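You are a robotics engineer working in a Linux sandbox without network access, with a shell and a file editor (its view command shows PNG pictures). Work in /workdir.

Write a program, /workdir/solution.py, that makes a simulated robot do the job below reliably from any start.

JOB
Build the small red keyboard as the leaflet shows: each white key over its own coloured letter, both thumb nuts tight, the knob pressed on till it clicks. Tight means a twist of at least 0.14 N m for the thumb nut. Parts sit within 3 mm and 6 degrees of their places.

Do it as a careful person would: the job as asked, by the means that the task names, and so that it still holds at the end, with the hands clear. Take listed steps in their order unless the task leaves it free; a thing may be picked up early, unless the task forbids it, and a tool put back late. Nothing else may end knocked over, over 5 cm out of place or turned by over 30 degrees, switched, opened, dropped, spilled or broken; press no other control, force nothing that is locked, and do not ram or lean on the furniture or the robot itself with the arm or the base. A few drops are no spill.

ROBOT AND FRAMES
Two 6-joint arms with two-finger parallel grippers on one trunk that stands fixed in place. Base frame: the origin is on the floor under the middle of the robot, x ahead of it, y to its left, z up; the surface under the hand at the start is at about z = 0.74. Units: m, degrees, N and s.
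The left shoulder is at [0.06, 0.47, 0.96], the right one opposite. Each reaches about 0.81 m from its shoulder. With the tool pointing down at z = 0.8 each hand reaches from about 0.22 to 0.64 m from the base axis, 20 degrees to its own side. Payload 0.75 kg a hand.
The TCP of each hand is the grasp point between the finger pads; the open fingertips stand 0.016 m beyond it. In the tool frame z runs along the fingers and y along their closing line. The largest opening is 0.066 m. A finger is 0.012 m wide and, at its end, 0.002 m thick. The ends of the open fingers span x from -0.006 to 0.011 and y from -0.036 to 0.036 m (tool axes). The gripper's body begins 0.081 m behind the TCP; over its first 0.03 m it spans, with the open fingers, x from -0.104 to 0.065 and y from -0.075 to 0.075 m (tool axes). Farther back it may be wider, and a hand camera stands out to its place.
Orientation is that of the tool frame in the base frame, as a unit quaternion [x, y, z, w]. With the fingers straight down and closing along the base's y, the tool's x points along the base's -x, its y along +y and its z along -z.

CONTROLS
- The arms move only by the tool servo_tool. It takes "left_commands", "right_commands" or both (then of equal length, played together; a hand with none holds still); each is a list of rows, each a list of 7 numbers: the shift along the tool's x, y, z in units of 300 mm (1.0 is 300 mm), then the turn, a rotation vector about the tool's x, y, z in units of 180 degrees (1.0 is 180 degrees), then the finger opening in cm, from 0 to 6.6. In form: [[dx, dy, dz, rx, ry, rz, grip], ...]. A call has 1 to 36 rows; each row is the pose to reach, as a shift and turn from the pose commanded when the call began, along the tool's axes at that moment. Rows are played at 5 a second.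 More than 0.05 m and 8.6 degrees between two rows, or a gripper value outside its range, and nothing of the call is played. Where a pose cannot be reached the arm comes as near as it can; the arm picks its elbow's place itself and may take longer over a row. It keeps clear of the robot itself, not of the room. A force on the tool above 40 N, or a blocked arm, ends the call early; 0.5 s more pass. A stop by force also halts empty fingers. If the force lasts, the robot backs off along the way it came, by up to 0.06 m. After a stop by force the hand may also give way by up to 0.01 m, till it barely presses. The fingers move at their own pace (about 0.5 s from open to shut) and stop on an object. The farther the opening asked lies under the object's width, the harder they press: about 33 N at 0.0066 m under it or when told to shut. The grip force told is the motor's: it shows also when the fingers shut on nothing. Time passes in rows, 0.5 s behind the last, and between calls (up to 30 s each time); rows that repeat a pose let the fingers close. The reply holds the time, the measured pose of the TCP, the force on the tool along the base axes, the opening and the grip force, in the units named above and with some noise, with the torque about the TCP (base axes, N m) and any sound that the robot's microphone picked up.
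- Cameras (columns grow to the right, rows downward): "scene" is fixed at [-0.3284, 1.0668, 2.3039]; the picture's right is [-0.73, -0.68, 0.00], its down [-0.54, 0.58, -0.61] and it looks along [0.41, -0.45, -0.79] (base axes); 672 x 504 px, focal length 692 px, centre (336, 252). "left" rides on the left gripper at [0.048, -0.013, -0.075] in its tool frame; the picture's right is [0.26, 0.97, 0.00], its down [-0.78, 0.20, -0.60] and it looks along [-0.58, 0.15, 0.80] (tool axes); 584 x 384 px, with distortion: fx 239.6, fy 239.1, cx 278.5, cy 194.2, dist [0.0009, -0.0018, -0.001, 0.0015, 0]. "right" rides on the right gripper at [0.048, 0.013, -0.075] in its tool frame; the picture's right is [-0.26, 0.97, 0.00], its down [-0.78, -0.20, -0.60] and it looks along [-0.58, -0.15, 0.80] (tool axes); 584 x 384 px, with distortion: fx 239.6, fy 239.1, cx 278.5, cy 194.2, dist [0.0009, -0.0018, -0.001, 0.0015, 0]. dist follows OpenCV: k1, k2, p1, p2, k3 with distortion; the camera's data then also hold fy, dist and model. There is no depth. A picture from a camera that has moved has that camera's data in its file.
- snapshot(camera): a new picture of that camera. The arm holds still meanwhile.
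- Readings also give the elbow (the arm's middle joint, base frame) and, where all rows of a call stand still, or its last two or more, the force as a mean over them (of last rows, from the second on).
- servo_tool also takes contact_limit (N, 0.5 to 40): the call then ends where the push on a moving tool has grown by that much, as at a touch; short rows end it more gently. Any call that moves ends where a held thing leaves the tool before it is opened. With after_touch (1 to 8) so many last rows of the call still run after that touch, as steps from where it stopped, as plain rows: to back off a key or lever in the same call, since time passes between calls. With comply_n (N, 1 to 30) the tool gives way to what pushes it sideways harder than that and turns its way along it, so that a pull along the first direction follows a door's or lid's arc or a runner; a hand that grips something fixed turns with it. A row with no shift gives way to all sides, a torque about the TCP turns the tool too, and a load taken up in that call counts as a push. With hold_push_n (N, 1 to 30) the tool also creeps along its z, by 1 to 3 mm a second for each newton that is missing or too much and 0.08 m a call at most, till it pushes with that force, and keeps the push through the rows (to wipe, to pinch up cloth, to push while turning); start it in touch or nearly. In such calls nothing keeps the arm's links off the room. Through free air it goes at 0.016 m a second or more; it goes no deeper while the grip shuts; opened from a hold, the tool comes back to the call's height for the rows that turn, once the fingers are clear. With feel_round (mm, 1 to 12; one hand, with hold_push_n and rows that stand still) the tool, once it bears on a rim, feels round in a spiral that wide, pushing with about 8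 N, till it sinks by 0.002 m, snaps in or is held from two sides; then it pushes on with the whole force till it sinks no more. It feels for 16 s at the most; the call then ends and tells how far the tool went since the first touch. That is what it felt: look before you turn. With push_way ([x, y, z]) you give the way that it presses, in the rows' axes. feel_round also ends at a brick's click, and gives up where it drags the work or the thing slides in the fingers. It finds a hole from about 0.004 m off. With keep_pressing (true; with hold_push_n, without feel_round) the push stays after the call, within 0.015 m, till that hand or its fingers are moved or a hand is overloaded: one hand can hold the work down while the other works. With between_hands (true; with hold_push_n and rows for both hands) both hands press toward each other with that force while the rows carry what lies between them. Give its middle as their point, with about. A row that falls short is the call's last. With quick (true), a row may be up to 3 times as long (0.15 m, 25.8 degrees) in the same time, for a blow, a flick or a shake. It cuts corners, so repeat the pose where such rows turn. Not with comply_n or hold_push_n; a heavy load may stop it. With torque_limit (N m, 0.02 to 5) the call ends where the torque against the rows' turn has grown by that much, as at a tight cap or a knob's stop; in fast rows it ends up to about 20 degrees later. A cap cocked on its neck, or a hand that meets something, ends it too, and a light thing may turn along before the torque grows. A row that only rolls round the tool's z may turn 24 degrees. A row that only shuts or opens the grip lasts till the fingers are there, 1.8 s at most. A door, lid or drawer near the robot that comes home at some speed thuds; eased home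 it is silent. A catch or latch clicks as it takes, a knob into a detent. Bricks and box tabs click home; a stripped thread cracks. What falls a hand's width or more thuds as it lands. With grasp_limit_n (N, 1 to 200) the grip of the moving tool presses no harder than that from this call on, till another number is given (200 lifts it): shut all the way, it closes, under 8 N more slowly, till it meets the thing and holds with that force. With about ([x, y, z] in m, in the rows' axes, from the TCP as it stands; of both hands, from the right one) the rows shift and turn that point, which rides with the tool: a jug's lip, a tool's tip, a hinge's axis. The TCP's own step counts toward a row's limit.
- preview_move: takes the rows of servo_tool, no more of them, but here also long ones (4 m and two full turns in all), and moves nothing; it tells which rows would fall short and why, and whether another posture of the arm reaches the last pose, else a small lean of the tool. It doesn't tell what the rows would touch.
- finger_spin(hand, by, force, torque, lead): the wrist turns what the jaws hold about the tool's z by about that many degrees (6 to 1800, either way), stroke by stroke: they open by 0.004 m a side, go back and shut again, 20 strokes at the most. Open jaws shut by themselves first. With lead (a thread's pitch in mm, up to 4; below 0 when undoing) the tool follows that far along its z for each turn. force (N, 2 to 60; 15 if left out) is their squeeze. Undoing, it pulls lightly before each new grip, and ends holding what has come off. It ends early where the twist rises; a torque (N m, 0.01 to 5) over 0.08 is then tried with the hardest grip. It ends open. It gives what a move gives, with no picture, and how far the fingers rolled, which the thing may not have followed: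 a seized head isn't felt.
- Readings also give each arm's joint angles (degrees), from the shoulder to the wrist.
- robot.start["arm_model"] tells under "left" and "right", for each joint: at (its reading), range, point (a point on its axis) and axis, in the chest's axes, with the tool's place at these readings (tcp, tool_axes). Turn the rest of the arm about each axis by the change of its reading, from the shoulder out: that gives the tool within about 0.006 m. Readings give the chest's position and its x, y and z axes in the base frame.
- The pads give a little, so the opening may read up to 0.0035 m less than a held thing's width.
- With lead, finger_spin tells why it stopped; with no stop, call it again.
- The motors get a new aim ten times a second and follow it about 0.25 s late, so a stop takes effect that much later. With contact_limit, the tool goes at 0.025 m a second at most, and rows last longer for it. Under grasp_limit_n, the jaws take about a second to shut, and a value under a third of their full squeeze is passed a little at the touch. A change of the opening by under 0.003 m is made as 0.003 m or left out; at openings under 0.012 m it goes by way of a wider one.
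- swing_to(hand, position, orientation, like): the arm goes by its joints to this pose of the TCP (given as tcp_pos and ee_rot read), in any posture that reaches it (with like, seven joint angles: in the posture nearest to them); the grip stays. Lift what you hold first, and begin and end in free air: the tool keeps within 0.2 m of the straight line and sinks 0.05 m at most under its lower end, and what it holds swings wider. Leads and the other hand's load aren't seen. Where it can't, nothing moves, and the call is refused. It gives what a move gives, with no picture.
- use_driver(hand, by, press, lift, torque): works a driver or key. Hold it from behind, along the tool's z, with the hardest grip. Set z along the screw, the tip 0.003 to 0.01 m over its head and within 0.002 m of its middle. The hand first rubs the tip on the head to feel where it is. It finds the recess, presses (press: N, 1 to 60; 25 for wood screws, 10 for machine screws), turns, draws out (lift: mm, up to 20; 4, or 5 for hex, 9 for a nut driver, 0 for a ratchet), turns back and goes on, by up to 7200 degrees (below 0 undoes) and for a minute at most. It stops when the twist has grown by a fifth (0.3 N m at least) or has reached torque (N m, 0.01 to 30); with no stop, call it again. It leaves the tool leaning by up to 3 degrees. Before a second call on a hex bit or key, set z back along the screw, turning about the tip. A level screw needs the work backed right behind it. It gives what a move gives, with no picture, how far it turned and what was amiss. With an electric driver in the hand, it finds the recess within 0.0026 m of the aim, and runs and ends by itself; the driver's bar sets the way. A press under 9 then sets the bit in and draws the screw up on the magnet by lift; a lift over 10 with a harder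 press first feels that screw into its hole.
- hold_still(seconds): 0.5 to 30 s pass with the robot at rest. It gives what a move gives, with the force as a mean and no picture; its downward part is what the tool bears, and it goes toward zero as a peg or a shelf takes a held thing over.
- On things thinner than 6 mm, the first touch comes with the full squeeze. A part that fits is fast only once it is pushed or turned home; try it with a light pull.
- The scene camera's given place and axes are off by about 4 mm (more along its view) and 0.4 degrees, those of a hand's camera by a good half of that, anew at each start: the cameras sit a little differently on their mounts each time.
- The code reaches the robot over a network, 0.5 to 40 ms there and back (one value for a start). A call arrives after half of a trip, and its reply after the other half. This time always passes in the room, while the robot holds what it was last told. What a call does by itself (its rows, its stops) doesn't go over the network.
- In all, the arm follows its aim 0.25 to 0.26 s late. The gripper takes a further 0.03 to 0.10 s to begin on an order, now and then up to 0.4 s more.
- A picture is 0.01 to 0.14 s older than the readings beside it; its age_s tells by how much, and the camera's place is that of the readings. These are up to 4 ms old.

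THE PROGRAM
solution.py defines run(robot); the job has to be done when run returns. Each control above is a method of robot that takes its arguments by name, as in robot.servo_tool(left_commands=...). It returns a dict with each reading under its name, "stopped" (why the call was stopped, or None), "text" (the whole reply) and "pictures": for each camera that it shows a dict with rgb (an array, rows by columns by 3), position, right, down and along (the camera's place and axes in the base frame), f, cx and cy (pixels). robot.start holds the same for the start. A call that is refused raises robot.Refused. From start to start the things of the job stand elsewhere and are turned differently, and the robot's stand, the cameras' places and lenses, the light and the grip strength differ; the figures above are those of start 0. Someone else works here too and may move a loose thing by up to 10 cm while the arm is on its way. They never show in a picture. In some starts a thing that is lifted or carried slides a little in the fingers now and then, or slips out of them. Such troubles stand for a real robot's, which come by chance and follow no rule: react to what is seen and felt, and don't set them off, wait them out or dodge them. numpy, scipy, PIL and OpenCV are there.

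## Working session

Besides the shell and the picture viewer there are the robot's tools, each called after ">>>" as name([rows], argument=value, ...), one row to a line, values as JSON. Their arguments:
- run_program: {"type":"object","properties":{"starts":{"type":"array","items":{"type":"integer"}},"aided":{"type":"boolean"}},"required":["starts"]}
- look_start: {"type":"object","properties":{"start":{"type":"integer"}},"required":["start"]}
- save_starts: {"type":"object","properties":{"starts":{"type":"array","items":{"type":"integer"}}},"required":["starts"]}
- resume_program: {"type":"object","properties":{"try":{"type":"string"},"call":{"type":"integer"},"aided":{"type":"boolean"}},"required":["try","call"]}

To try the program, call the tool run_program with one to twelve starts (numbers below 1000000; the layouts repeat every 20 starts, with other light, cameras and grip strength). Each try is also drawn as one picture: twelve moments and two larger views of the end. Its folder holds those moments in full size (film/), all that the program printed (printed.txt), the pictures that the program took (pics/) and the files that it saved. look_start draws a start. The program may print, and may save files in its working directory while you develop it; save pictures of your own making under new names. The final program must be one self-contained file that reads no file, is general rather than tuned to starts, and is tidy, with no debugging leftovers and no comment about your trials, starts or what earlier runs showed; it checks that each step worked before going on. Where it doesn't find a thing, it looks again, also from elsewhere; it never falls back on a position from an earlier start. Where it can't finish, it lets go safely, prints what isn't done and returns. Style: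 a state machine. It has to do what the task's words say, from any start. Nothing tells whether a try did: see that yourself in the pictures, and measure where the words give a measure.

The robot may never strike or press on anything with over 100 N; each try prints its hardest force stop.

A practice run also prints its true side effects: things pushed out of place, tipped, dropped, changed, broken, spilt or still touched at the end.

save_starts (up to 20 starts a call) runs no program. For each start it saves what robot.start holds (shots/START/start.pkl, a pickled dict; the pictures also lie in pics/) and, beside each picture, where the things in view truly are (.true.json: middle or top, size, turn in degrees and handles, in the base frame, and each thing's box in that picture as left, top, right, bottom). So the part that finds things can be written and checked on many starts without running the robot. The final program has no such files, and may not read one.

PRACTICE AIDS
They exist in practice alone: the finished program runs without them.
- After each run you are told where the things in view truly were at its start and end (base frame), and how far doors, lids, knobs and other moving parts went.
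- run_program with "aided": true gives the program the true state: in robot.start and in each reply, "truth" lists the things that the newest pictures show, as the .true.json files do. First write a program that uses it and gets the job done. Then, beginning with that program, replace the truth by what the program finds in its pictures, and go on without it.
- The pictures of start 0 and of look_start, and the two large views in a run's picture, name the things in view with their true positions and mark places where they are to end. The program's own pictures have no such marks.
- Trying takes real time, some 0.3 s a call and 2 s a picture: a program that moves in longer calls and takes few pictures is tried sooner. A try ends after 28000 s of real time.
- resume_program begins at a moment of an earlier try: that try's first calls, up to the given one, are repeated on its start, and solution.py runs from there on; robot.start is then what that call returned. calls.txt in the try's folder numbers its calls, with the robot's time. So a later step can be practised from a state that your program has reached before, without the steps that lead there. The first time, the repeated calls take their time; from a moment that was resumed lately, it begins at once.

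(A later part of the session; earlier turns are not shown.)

```bash
cd /workdir; cat src/45_search.py src/47_detect.py
```

```text
# ---------------------------------------------------------------------------
# Searching: pictures are laid flat and compared with drawings of a body.
# ---------------------------------------------------------------------------

def tone_cue(*weights):
    return lambda rgb: tone(rgb) @ weights


# For each paint: the number that sets it off from what lies round it, and by how much at the least.
CUES = {'ivory': (tone_cue(1, 0, -0.8), 0.3), 'ebony': (tone_cue(-1, -1, -0.8), 0.4), 'brass': (tone_cue(0, -1, 1), 0.3),
        'walnut': (tone_cue(0, 1, -0.45), 0.045), 'lacquer': (tone_cue(0, 1, 0), 0.2), 'board': (tone_cue(0, 1, 1), 0.2)}


def level_grid(centre, half, pitch):
    """Points on a level square round centre; rows follow x and columns y."""
    steps = np.arange(-int(half / pitch), int(half / pitch) + 1) * pitch
    return centre + np.stack(np.meshgrid(steps, steps, 0.0, indexing='ij'), -1)[:, :, 0]


def flattened(pictures, grid):
    """The colours that pictures show on a grid of points, steep and near views first, and where any shows."""
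    colours, total = np.zeros(grid.shape, np.float32), np.zeros(grid.shape[:2], np.float32)
    for picture in pictures:
        pixels, sight = picture.project(grid), grid - picture.eye
        distance = np.linalg.norm(sight, axis=-1)
        clear = picture.colours(pixels / 4, picture.clear()) > 0.9
        weight = (clear & picture.inside(pixels, 1) & (sight[..., 2] < -0.5 * distance)) * (200 / distance) ** 4
        colours += weight[..., None] * picture.colours(pixels)
        total += weight
    return colours / (total[..., None] + 1e-9), total > 0


def likeness_map(view, seen, drawing, weight):
    """For each shift of a drawing over a view: how well the two agree, from 0 to 1."""
    def slide(image, kernel):
        return cv2.matchTemplate(np.float32(image), np.float32(kernel), cv2.TM_CCORR)

    weight, view = weight / weight.sum(), view * seen
    drawing = drawing - (weight * drawing).sum()
    share = np.maximum(slide(seen, weight), 1e-3)
    view_mean, drawing_mean = slide(view, weight) / share, slide(seen, weight * drawing) / share
    joint = slide(view, weight * drawing) - share * view_mean * drawing_mean
    view_spread = slide(view * view, weight) - share * view_mean ** 2
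    drawing_spread = (weight * drawing ** 2).sum()
    return joint / np.sqrt((np.maximum(view_spread, 0) + 0.1 * drawing_spread) * drawing_spread + 1e-9)


def grown(mask, steps):
    return cv2.dilate(np.uint8(mask), cv2.getStructuringElement(cv2.MORPH_ELLIPSE, (2 * round(steps) + 1,) * 2)) > 0


def plan_view(grid, scene):
    """The paints and heights of a scene, seen from far above a grid; the paint is 0 where there is nothing."""
    eye = grid.mean((0, 1)) + 1e5 * Z
    rays = unit(grid - eye).reshape(-1, 3)
    distance, paint = cast(eye, rays, scene)[:2]
    return paint.reshape(grid.shape[:2]), (eye[2] + distance * rays[:, 2]).reshape(grid.shape[:2])


def matches(pictures, body, poses, span, pitch, known=()):
    """Slide a body, in each of some poses with a common middle, up to span mm over the level.

    Known things that are in its way or have its paint are ignored. Gives (likeness, pose) for each local best, the best first.
    """
    corners, middle, cue = apply(poses[0], body.corners), apply(poses[0], body.centre), CUES[body.paint][0]
    centre = np.r_[middle[:2], corners[:, 2].max() - body.relief]
    half = pitch * np.ceil((np.linalg.norm(corners - middle, axis=1).max() + 8) / pitch)
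    grid = level_grid(centre, half + span, pitch)
    colours, seen = flattened(pictures, grid)
    paint, height = plan_view(grid, known)
    ignored = (height > corners[:, 2].min() + 5) | (paint == PAINT_INDEX[body.paint])
    view, seen = cue(colours), seen & ~grown(ignored, 3 / pitch)
    shades = cue(PAINT_COLOURS)
    shades[0] = shades[0] if body.paint == 'board' else shades[:2].mean()
    maps = []
    for T in poses:
        paint = plan_view(level_grid(centre, half, pitch), [(body, T)])[0]
        maps.append(likeness_map(view, seen, shades[paint], grown(paint > 0, 7 / pitch)))
    best, which = np.max(maps, axis=0), np.argmax(maps, axis=0)
    peaks = np.argwhere((best == ndimage.maximum_filter(best, 2 * int(10 / pitch) + 1)) & (best > 0.2))
    found = [(best[i, j], shift(*pitch * ((i, j) - np.array(best.shape) // 2)) @ poses[which[i, j]]) for i, j in peaks]
    return sorted(found, key=lambda match: -match[0])


def turned_about_middle(body, T, angles):
    return [turned_about(apply(T, body.centre), turn(Z, angle)) @ T for angle in angles]


def level_guesses(pictures, thing, span, angle):
    """Where the case or a board seems to be, up to span mm and some degrees from its pose."""
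    poses = turned_about_middle(thing.body, thing.pose, np.arange(-angle, angle + 1, 4))
    return [thing.pose] + [T for _, T in matches(pictures, thing.body, poses, span, 4)[:2]]


def aim_guesses(picture, T):
    """Where a pose would seem to be if the camera were aimed somewhat otherwise than it reads."""
    return [picture.camera @ turn(X, up) @ turn(Y, across) @ inverse(picture.camera) @ T
            for up, across in product(np.arange(-7.5, 8, 2.5), repeat=2)]


def find_case(picture, guesses, scene=()):
    """The case's fit from the best of some guesses, or None."""
    fits = [fit([picture], BODIES['case'], T, stiffness(15, 3), scene, reach=12) for T in guesses]
    best = max(fits, key=lambda found: found.score * min(found.extent, 100))
    best = fit([picture], BODIES['case'], best.pose, stiffness(8, 2), scene)
    return best if best.score > 0.62 and best.extent > 60 else None


# ---------------------------------------------------------------------------
# Finding the loose parts.
# ---------------------------------------------------------------------------

ATTITUDES = [turn(Y, roll) for roll in (0, 90, -90, 180)]
LYING, LEANING, TUMBLED = stiffness([6, 6, 2], [0.7, 0.7, 5]), stiffness(6, 6), stiffness(5, 15)
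FAINT, BELIEVABLE, PLAIN, CONVINCING, UNSEEN_MARK = 0.2, 0.4, 0.53, 0.72, 0.85


def in_view(picture, points):
    """Which of some points lie in a picture, and not behind the hand."""
    pixels = picture.project(points)
    return picture.inside(pixels) & (picture.colours(pixels[None] / 4, picture.clear())[0] > 0.5)


def best_views(pictures, body, T, count):
    """The pictures that show most of a body, and that from nearest."""
    def worth(picture):
        return (in_view(picture, points) / np.linalg.norm(points - picture.eye, axis=1) ** 2).sum()

    points = apply(T, body.points[::4])
    return sorted(pictures, key=worth, reverse=True)[:count]


def standing_out(pictures, body, T, scene):
    """From 0 to 1: how cleanly a body's paint parts from the ground along its outline."""
    (cue, least), own = CUES[body.paint], PAINT_INDEX[body.paint]
    shares, counts = [0.0], [1.0]
    for picture in pictures:
        corners = picture.project(apply(T, body.corners))
        step = max(1.0, picture.focal[0] / np.linalg.norm(apply(T, body.centre) - picture.eye))
        low, high = (np.clip(end, 0, picture.size - 1) for end in (corners.min(0) - 6 * step, corners.max(0) + 6 * step))
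        if (high - low).min() < 8 * step:
            continue
        pixels = np.stack(np.meshgrid(*(np.arange(a, b, step) for a, b in zip(low, high))), -1)
        _, paint, normal, owner = picture.drawn(pixels, [(body, T)] + list(scene))
        inside = ~grown((owner != 0) | (paint != own), 1) & ((normal[..., 2] > 0.5) | (body.paint != 'ivory'))
        rim = grown(owner == 0, 5) & ~grown((owner == 0) | (paint == own) | (paint == PAINT_INDEX['finger']), 1)
        if min(inside.sum(), rim.sum()) > 20:
            values = cue(picture.colours(pixels))
            inner, outer = np.median(values[inside]), np.median(values[rim])
            level = inner - 0.5 * np.clip(inner - outer, least, 2 * least)
            shares.append(max(0.0, (values[inside] > level).mean() + (values[rim] < level).mean() - 1))
            counts.append(inside.sum())
    return np.average(shares, weights=counts * np.add(shares, 0.1))


def top_tones(pictures, kind, T, points, scene):
    """For each picture: the tones at rows of points on a part's top, and which of them are in view."""
    points = apply(T, points)
    for picture in pictures:
        pixels, sight = picture.project(points), points - picture.eye
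        reach = cast(picture.eye, unit(sight).reshape(-1, 3), [(BODIES[kind], T), *scene, *picture.hidden])[0]
        free = reach.reshape(pixels.shape[:2]) > np.linalg.norm(sight, axis=2) - 2
        yield tone(picture.colours(pixels)), free & picture.inside(pixels) & (unit(sight) @ T[:3, 2] < -0.25)


def hue_agreement(pictures, kind, T, scene):
    """From 0 to 1: how well a white key's disc has its note's hue."""
    rings = [circle(0, -53.5, 20.1, 6.2, 12), circle(0, -32, 20.1, 6.2, 12)]
    contrasts = [np.median(tones[0, free[0], 1:], axis=0) - np.median(tones[1, free[1], 1:], axis=0)
                 for tones, free in top_tones(pictures, kind, T, rings, scene) if free.sum(1).min() > 4]
    if not contrasts:
        return UNSEEN_MARK
    seen, expected = np.mean(contrasts, axis=0), (tone(np.array(PAINTS[kind])) - tone(np.array(PAINTS['ivory'])))[1:]
    return np.exp(-(degrees_between(seen, expected) / 70) ** 2) * min(1, np.linalg.norm(seen) / 0.08)


def hole_agreement(pictures, kind, T, scene):
    """Up to 1: how plainly a black key shows the pin hole that tells its ends apart."""
    contrasts = []
    for tones, free in top_tones(pictures, kind, T, level_grid(np.array([0, 31.5, 20.1]), 7, 0.5), scene):
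        if free[10:19, 10:19].all():
            patch = cv2.blur(tones, (4, 4))
            steps = [np.linalg.norm(patch - np.roll(patch, cells, axis), axis=2) for cells, axis in product((7, -7), (0, 1))]
            contrasts.append(np.min(steps, axis=0)[12:17, 9:20].max())
    return min(1, 0.55 + 1.8 * max(contrasts)) if contrasts else UNSEEN_MARK


def mark_agreement(pictures, kind, T, scene):
    test = hue_agreement if kind in NOTES else hole_agreement if kind == 'black' else None
    return test(pictures, kind, T, scene) if test else 1.0


def fit_part(pictures, kind, guess, scene, prior, reach=16):
    """Fit a part in the best pictures; its score allows for its colours too."""
    body = BODIES[kind]
    pictures = best_views(pictures, body, guess, 3)
    found = fit(pictures, body, guess, prior, scene, reach)
    found.score *= (standing_out(pictures, body, found.pose, scene) * mark_agreement(pictures, kind, found.pose, scene)
                    * min(1, found.extent / 12))
    return found


def resting(kind, xy, height, turned):
    """The pose in which a part, so turned, has its middle over a point and its lowest corner at a height."""
    body = BODIES[kind]
    T = turned @ shift(*-body.centre)
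    return shift(*xy, height - apply(T, body.corners)[:, 2].min()) @ T


def outlines(pictures, kind, attitude, centre, span, known, count):
    """The places on the level round a point that look most like a part, lying in some attitude, from above."""
    upright_round = kind in ROUND and abs(attitude[2, 2]) > 0.9
    angles = range(0, 360, 360 if upright_round else 20 if kind in ROUND else 5)
    poses = [resting(kind, centre[:2], centre[2], turn(Z, angle) @ attitude) for angle in angles]
    found = []
    for likeness, T in matches(pictures, BODIES[kind], poses, span, 2, scene_of(known)):
        rough = Thing(kind, T)
        if len(found) < count and likeness > 0.3 and not any(map(rough.overlaps, found)):
            found.append(rough)
    return found


def upright(T):
    return T[2, 2] > 0.995


def lookalikes(thing, score):
    """Other poses that a part which fits so well may have: a black key's ends and a round part's sides are alike."""
    if thing.kind == 'black':
        return [(T, LYING) for T in turned_about_middle(thing.body, thing.pose, [180])]
    if thing.kind not in ROUND or (score > CONVINCING and upright(thing.pose)):
        return []
    tilts = [turn(Z, yaw) @ turn(Y, tilt) for tilt in (30, 60, 90, 120) for yaw in range(0, 360, 45)] + [turn(Y, 180)]
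    return [(shift(*thing.middle) @ R @ shift(*-thing.body.centre), prior)
            for R, prior in [(np.eye(4), LYING)] + list(product(tilts, [TUMBLED]))]


def sunk(thing, ground):
    """How far a part seems to be under the table, or under the board that it lies flat on."""
    return (ground(thing.middle) if np.abs(thing.pose[2, :3]).max() > 0.993 else TABLE) - thing.bottom


def laid_flat(thing, ground):
    """A part's pose, turned flat onto a face if it is nearly so, and not under the ground."""
    axes = np.vstack([thing.pose[:3, :3].T, -thing.pose[:3, :3].T])
    up = axes[axes[:, 2].argmax()]
    T = turned_about(thing.middle, turned_onto(up, Z)) @ thing.pose if up[2] > 0.98 else thing.pose
    return shift(z=max(0.0, sunk(Thing(thing.kind, T), ground) - 2)) @ T


def best_reading(pictures, thing, scene, ground, doubting):
    """A part's best fit near its pose; simpler readings are preferred."""
    def worth(found):
        return found.score + 0.08 * (thing.kind in ROUND and upright(found.pose))

    def fitted(T, prior):
        found = fit_part(pictures, thing.kind, T, scene, prior)
        found.score *= np.clip(1.5 - sunk(Thing(thing.kind, found.pose), ground) / 12, 0, 1)
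        if prior is LYING and found.score > 0.2:
            leaning = fitted(found.pose, LEANING)
            return leaning if worth(leaning) > worth(found) + 0.04 else found
        return found

    best = fitted(laid_flat(thing, ground), LYING)
    return max([best] + [fitted(*other) for other in (lookalikes(thing, best.score) if doubting else [])], key=worth)


def wider_reading(pictures, thing, scene, ground):
    """A part's best fit up to a centimetre or two from its pose."""
    starts = [Thing(thing.kind, shift(x, y) @ thing.pose) for x, y in product((-10, 0, 10), repeat=2)]
    return max((best_reading(pictures, start, scene, ground, thing.kind == 'black') for start in starts),
               key=lambda found: found.score)


def suspects(areas, kinds, known, ground, toppled):
    """Where in some areas (pictures, centre, span) parts of some kinds may lie beside the known things.

    Gives (fit, thing) for each, the best first.
    """
    scene, options = scene_of(known), []
    rear = next(thing for thing in known if thing.kind == 'case').middle[0] + 165
    for kind, (pictures, centre, span) in product(dict.fromkeys(kinds), areas):
        doubting = kind == 'black' or (toppled and kind in ROUND)
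        for attitude in ATTITUDES if toppled and kind not in ROUND else ATTITUDES[:1]:
            for rough in outlines(pictures, kind, attitude, centre, span, known, 6 + 2 * kinds.count(kind)):
                under = plan_view(apply(rough.pose, rough.body.core)[None], scene)[1]
                height = max(ground(rough.middle), np.sort(under[0])[int(0.7 * under.size)])
                if abs(height - centre[2]) > 19 or rough.middle[0] > rear:
                    continue
                for end in (0, 180) if kind == "C'" else (0,):
                    start = Thing(kind, resting(kind, rough.middle[:2], height, turn(Z, end) @ pose(rough.pose)))
                    if mark_agreement(pictures, kind, start.pose, scene) > 0.4:
                        options.append((best_reading(pictures, start, scene, ground, doubting), kind, pictures))
    scored = []
    options.sort(key=lambda option: -option[0].score - 0.15 * upright(option[0].pose))
    for rank, (found, kind, pictures) in enumerate(options):
        if rank < len(kinds) + 6 and 0.1 < found.score < 0.55:
            found = max(found, wider_reading(pictures, Thing(kind, found.pose), scene, ground), key=lambda one: one.score)
        shown = np.any([in_view(picture, apply(found.pose, BODIES[kind].points)) for picture in pictures], axis=0).mean()
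        found.score *= min(1, shown / 0.8)
        scored.append((found, Thing(kind, found.pose)))
    return sorted((option for option in scored if not any(map(option[1].overlaps, known))), key=lambda option: -option[0].score)


def detect(areas, wanted, known, ground):
    """The parts, of some kinds, that plainly lie upright in some areas."""
    found = []
    for paint in ('ivory', 'walnut', 'brass', 'ebony'):
        kinds = [kind for kind in wanted if BODIES[kind].paint == paint]
        for reading, thing in suspects(areas, kinds, known + found, ground, False):
            if reading.score > PLAIN and thing.kind in kinds and not any(map(thing.overlaps, found)):
                kinds.remove(thing.kind)
                found.append(thing)
    return found
```

```bash
cd /workdir; cat src/10_geometry.py src/20_shapes.py src/25_parts.py
```

```text
from collections import Counter
from contextlib import suppress
from functools import cached_property
from itertools import product

import cv2
import numpy as np
from scipy import ndimage
from scipy.optimize import least_squares
from scipy.spatial import ConvexHull
from scipy.spatial.distance import cdist
from scipy.spatial.transform import Rotation

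# ---------------------------------------------------------------------------
# Geometry. Lengths are in mm; a pose is a 4 x 4 matrix.
# ---------------------------------------------------------------------------

X, Y, Z = np.eye(3)


def unit(v):
    return v / np.maximum(np.linalg.norm(v, axis=-1, keepdims=True), 1e-12)


def rotation(vector):
    return cv2.Rodrigues(np.asarray(vector, float))[0]


def rotation_vector(matrix):
    return Rotation.from_matrix(matrix[:3, :3]).as_rotvec()


def pose(turned=np.eye(3), at=(0, 0, 0)):
    result = np.eye(4)
    result[:3, :3], result[:3, 3] = turned[:3, :3], at
    return result


def shift(x=0.0, y=0.0, z=0.0):
    return pose(at=(x, y, z))


def turn(axis, degrees):
    return pose(rotation(np.asarray(axis) * np.radians(degrees)))


def turned_onto(a, b):
    """The shortest turn that brings one direction onto another."""
    return turn(unit(np.cross(a + 1e-6 * np.array([1, 2, 3]), b)), degrees_between(a, b))


def turned_about(point, T):
    return shift(*point) @ T @ shift(*-point)


def inverse(T):
    return pose(T[:3, :3].T, -T[:3, :3].T @ T[:3, 3])


def apply(T, points):
    return np.asarray(points, float) @ T[:3, :3].T + T[:3, 3]


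def apply_each(poses, points):
    return np.asarray(points, float) @ poses[:, :3, :3].swapaxes(1, 2) + poses[:, None, :3, 3]


def from_twist(twist):
    return pose(rotation(twist[3:]), twist[:3])


def to_twist(T):
    return np.r_[T[:3, 3], rotation_vector(T)]


def degrees_between(a, b):
    return np.degrees(np.arccos(np.clip(unit(a) @ unit(b), -1, 1)))


def heading(v):
    return np.degrees(np.arctan2(v[1], v[0]))


def wrapped(degrees):
    return (degrees + 180) % 360 - 180


def apart(A, B):
    """Distance and angle between two poses."""
    twist = to_twist(inverse(A) @ B)
    return np.linalg.norm(twist[:3]), np.degrees(np.linalg.norm(twist[3:]))


def between(A, B, share):
    return A @ from_twist(share * to_twist(inverse(A) @ B))


def carried(information, T):
    """Information on a pose, as it bears on a frame that rides with it at T."""
    R = T[:3, :3]
    adjoint = np.block([[R, np.cross(T[:3, 3], R.T).T], [np.zeros((3, 3)), R]])
    return adjoint.T @ information @ adjoint


def stiffness(mm, degrees):
    """Information matrix of a pose known to within these deviations along and about its axes."""
    return np.diag(1 / np.r_[np.broadcast_to(mm, 3), np.radians(np.broadcast_to(degrees, 3))] ** 2)


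# ---------------------------------------------------------------------------
# Shapes: bodies made of convex pieces, with points along their edges.
# ---------------------------------------------------------------------------

PAINTS = {
    'table': (85, 85, 68), 'board': (150, 110, 65), 'finger': (45, 42, 40), 'hole': (20, 16, 12), 'ivory': (205, 190, 165),
    'ebony': (38, 33, 29), 'sheen': (110, 82, 55), 'walnut': (105, 66, 42), 'lacquer': (135, 40, 30), 'felt': (42, 62, 42),
    'brass': (135, 90, 18), 'steel': (110, 95, 80),
    'C': (170, 40, 36), 'D': (205, 100, 36), 'E': (220, 170, 45), 'F': (75, 140, 55),
    'G': (45, 140, 125), 'A': (55, 85, 150), 'B': (125, 65, 135), "C'": (205, 115, 125),
}
PAINT_INDEX = {name: i for i, name in enumerate(PAINTS)}
PAINT_COLOURS = np.array(list(PAINTS.values()), float)
GLOSS = np.array([80.0 * (name in ('ebony', 'brass')) for name in PAINTS])
EDGE_SPACING = 2.5


class Piece:
    """A convex solid between two rings of corners, both counter-clockwise seen from the upper one."""

    def __init__(self, lower, upper, paint, round_=False, edges='all'):
        self.lower, self.upper = np.asarray(lower, float), np.asarray(upper, float)
        self.paint, self.round, self.edges = paint, round_, edges
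        self.corners = np.vstack([self.lower, self.upper])
        planes = ConvexHull(self.corners).equations
        self.planes = planes[np.unique(planes.round(4) + 0.0, axis=0, return_index=True)[1]]
        self.middle = self.corners.mean(0)
        self.radius = np.linalg.norm(self.corners - self.middle, axis=1).max()

    def moved(self, T):
        return Piece(apply(T, self.lower), apply(T, self.upper), self.paint, self.round, self.edges)

    def edge_points(self):
        """Rows of point, direction, the normals of both faces, whether it shows only as outline, length, size."""
        if self.edges is None:
            return []
        low, up = self.lower, self.upper
        next_low, next_up = np.roll(low, -1, 0), np.roll(up, -1, 0)
        sides = unit(np.cross(next_up - low, up - next_low))
        top, bottom = unit(np.cross(up, next_up).sum(0)), -unit(np.cross(low, next_low).sum(0))
        lines = []
        for i, side in enumerate(sides):
            lines.append((up[i], next_up[i], top, side if self.edges == 'all' else top, False))
            if self.edges == 'all':
                lines += [(low[i], next_low[i], bottom, side, False), (low[i], up[i], sides[i - 1], side, self.round)]
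        rows = []
        for a, b, one, other, outline in lines:
            length = np.linalg.norm(b - a)
            count = int(length / EDGE_SPACING + 0.73) or 1
            rows += [np.r_[a + (b - a) * (k + 0.5) / count, (b - a) / length, one, other, outline, length / count,
                           self.radius] for k in range(count)]
        return rows


def rectangle(x0, x1, y0, y1, z):
    return [(x0, y0, z), (x1, y0, z), (x1, y1, z), (x0, y1, z)]


def circle(x, y, z, radius, sides):
    angles = np.arange(sides) * 2 * np.pi / sides
    radius = radius / np.cos(np.pi / sides)
    return np.c_[x + radius * np.cos(angles), y + radius * np.sin(angles), np.full(sides, z)]


def box(x0, x1, y0, y1, z0, z1, paint, edges='all'):
    return Piece(rectangle(x0, x1, y0, y1, z0), rectangle(x0, x1, y0, y1, z1), paint, edges=edges)


def cone(x, y, z0, z1, r0, r1, paint, sides=24):
    return Piece(circle(x, y, z0, r0, sides), circle(x, y, z1, r1, sides), paint, round_=True)


def spot(x, y, z, radius, paint, sides=20):
    """A flat round mark on a level face."""
    return Piece(circle(x, y, z - 0.1, radius, sides), circle(x, y, z + 0.03, radius, sides), paint, edges='top')


def square_spot(x, y, z, half, paint):
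    return box(x - half, x + half, y - half, y + half, z - 0.1, z + 0.03, paint, edges='top')


class Body:
    """Pieces that make one thing; relief is how far below its top its outline is best looked for."""

    def __init__(self, pieces, relief=2.0):
        self.pieces, self.relief, self.paint = pieces, relief, pieces[0].paint
        rows = np.array([row for piece in self.pieces for row in piece.edge_points()]).reshape(-1, 15)
        self.points, self.directions = rows[:, 0:3], rows[:, 3:6]
        self.normals = rows[:, 6:12].reshape(-1, 2, 3)
        self.outline, self.lengths, self.tiny = rows[:, 12] > 0, rows[:, 13], rows[:, 14] < 2
        self.corners = np.vstack([piece.corners for piece in self.pieces])
        self.low, self.high = self.corners.min(0), self.corners.max(0)
        self.centre = (self.low + self.high) / 2
        self.solids = [piece for piece in self.pieces if piece.paint != 'steel']
        core = self.points - 3.5 * unit(self.normals.sum(1))
        self.core = core[self.depth_inside(core) > -0.5]
        self.middles = np.array([piece.middle for piece in self.pieces])
        self.radii = np.array([piece.radius for piece in self.pieces])

    def depth_inside(self, points):
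        """How deep points (in the body's frame) lie in it; negative outside. Steel, which goes through holes, is left out."""
        return np.max([-(points @ p.planes[:, :3].T + p.planes[:, 3]).max(1) for p in self.solids], axis=0)


def cast(origin, rays, scene):
    """Follow unit rays into a list of (body, pose). Gives distance, paint, normal and the body's index."""
    distance, paint = np.full(len(rays), np.inf), np.zeros(len(rays), int)
    normal, owner = np.zeros((len(rays), 3)), np.full(len(rays), -1)
    for index, (body, T) in enumerate(scene):
        start, ways = apply(inverse(T), origin), rays @ T[:3, :3]
        offsets = body.middles - start
        near = (offsets ** 2).sum(1)[:, None] - (offsets @ ways.T) ** 2 < body.radii[:, None] ** 2
        for piece, chosen in zip(body.pieces, near):
            chosen = np.flatnonzero(chosen)
            if not len(chosen):
                continue
            slope = ways[chosen] @ piece.planes[:, :3].T + 1e-12
            reach = -(piece.planes[:, :3] @ start + piece.planes[:, 3]) / slope
            entering = np.where(slope < 0, reach, -np.inf)
            face, entry = entering.argmax(1), entering.max(1)
            hit = (entry > 0) & (entry < np.where(slope > 0, reach, np.inf).min(1)) & (entry < distance[chosen])
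            chosen = chosen[hit]
            distance[chosen], paint[chosen], owner[chosen] = entry[hit], PAINT_INDEX[piece.paint], index
            normal[chosen] = piece.planes[face[hit], :3] @ T[:3, :3].T
    return distance, paint, normal, owner


# ---------------------------------------------------------------------------
# The kit. In the case's frame x runs along the key row, y to the rear and z up
# from the table. A part's frame has the same axes when the part is in place.
# ---------------------------------------------------------------------------

TABLE, BOARD = 740.0, 6.0
BED, DECK = 15.5, 35.7
PIN_ROW, STUD_SPAN, SHAFT = 36.5, 108.0, (50.0, 75.5)
NOTES = ('C', 'D', 'E', 'F', 'G', 'A', 'B', "C'")
WHITE_PLACES = dict(zip(NOTES, (np.arange(8) - 3.5) * 23.5))
BLACK_PLACES = (-73.1, -44.4, -2.6, 23.5, 49.6)
HEAD = 11.1
TAILS = {'C': (-HEAD, 1.8), 'D': (-7.1, 7.1), 'E': (-1.8, HEAD), 'F': (-HEAD, 1.8),
         'G': (-7.1, 4.45), 'A': (-4.45, 7.1), 'B': (-1.8, HEAD), "C'": (-HEAD, HEAD)}


def case_body():
    pieces = [box(-119.5, 119.5, -97.2, 97.2, 0, 15.1, 'lacquer', edges=None),
              box(-95.2, 95.2, -89.5, 49.5, 14, BED, 'felt', edges=None),
              box(-95.25, 95.25, -97.2, -89.5, 14, 21, 'lacquer'),
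              box(-95.25, 95.25, 49.5, 97.1, 14, DECK, 'lacquer'),
              box(-119.15, -95.25, -97.2, 96.3, 15.1, DECK, 'walnut'),
              box(95.25, 119.15, -97.2, 96.3, 15.1, DECK, 'walnut'),
              cone(*SHAFT, 39, 48.2, 2.9, 2.9, 'steel', 12),
              Piece(circle(0, 0, DECK, 5.45, 6), circle(0, 0, 39, 5.45, 6), 'steel').moved(shift(*SHAFT) @ turn(Z, 30))]
    pieces += [cone(x, PIN_ROW, DECK, 57.5, 2.4, 2.4, 'steel', 12) for x in (-STUD_SPAN, STUD_SPAN)]
    pieces += [spot(x, -73.6, BED, 8.6, note) for note, x in WHITE_PLACES.items()]
    pieces += [spot(-84.1 + 5.02 * i, 61.35 + 5.02 * j, 35.9, 1.2, 'hole', 6) for i in range(10) for j in range(6)]
    return Body(pieces, relief=28)


def white_key_body(note):
    left, right = TAILS[note]
    return Body([box(-HEAD, HEAD, -67.5, -19.5, 0, 20, 'ivory'), box(left, right, -19.5, 67.5, 0, 20, 'ivory'),
                 spot(0, -53.5, 20, 8.5, note), square_spot((left + right) / 2, 56.5, 20, 1.9, 'hole')])


def black_key_body():
    return Body([box(-5.7, 5.7, -42.6, 42.2, 0, 20, 'ebony'), square_spot(0, 31.5, 20, 1.9, 'hole'),
                 Piece(rectangle(-5.7, 5.7, -42.6, 18.6, 20), rectangle(-5.15, 5.15, -37, 18.6, 31.1), 'ebony')], relief=3)


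def rail_body():
    return Body([box(-10.8, 10.8, -118.9, 118.9, 0, 14, 'walnut')]
                + [spot(0, y, 14, 2.95, 'hole', 12) for y in (-STUD_SPAN, STUD_SPAN)])


def nut_body():
    return Body([cone(0, 0, 3.1, 13, 11.4, 11.4, 'brass'), cone(0, 0, 0, 3.1, 4.7, 4.7, 'brass', 12),
                 spot(0, 0, 13, 2.45, 'hole', 12)], relief=4)


def knob_body():
    return Body([cone(0, 0, 2.6, 19.8, 10.2, 9.3, 'ivory'), cone(0, 0, 0, 1.6, 12, 13, 'ivory')], relief=7)


BODIES = {'case': case_body(), 'board': Body([box(-145, 145, -102.2, 102.2, 1, BOARD, 'board')], relief=0),
          'black': black_key_body(), 'rail': rail_body(), 'nut': nut_body(), 'knob': knob_body(),
          **{note: white_key_body(note) for note in NOTES}}

ROUND = ('nut', 'knob')


class Thing:
    """Something on the table, and where it is believed to be; a built-in part has a seat in the case."""

    def __init__(self, kind, T):
        self.kind, self.pose, self.seat = kind, T, None

    @property
    def body(self):
        return BODIES[self.kind]

    @property
    def middle(self):
        return apply(self.pose, self.body.centre)

    @property
    def top(self):
        return apply(self.pose, self.body.corners)[:, 2].max()

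    @property
    def bottom(self):
        return apply(self.pose, self.body.corners)[:, 2].min()

    def overlaps(self, other):
        return any(a.body.depth_inside(apply(inverse(a.pose) @ b.pose, b.body.core)).max() > 0
                   for a, b in ((self, other), (other, self)))


def scene_of(things):
    return [(thing.body, thing.pose) for thing in things]


def levelled(T):
    return shift(*T[:2, 3], TABLE) @ turn(Z, heading(T[:3, 0]))
```

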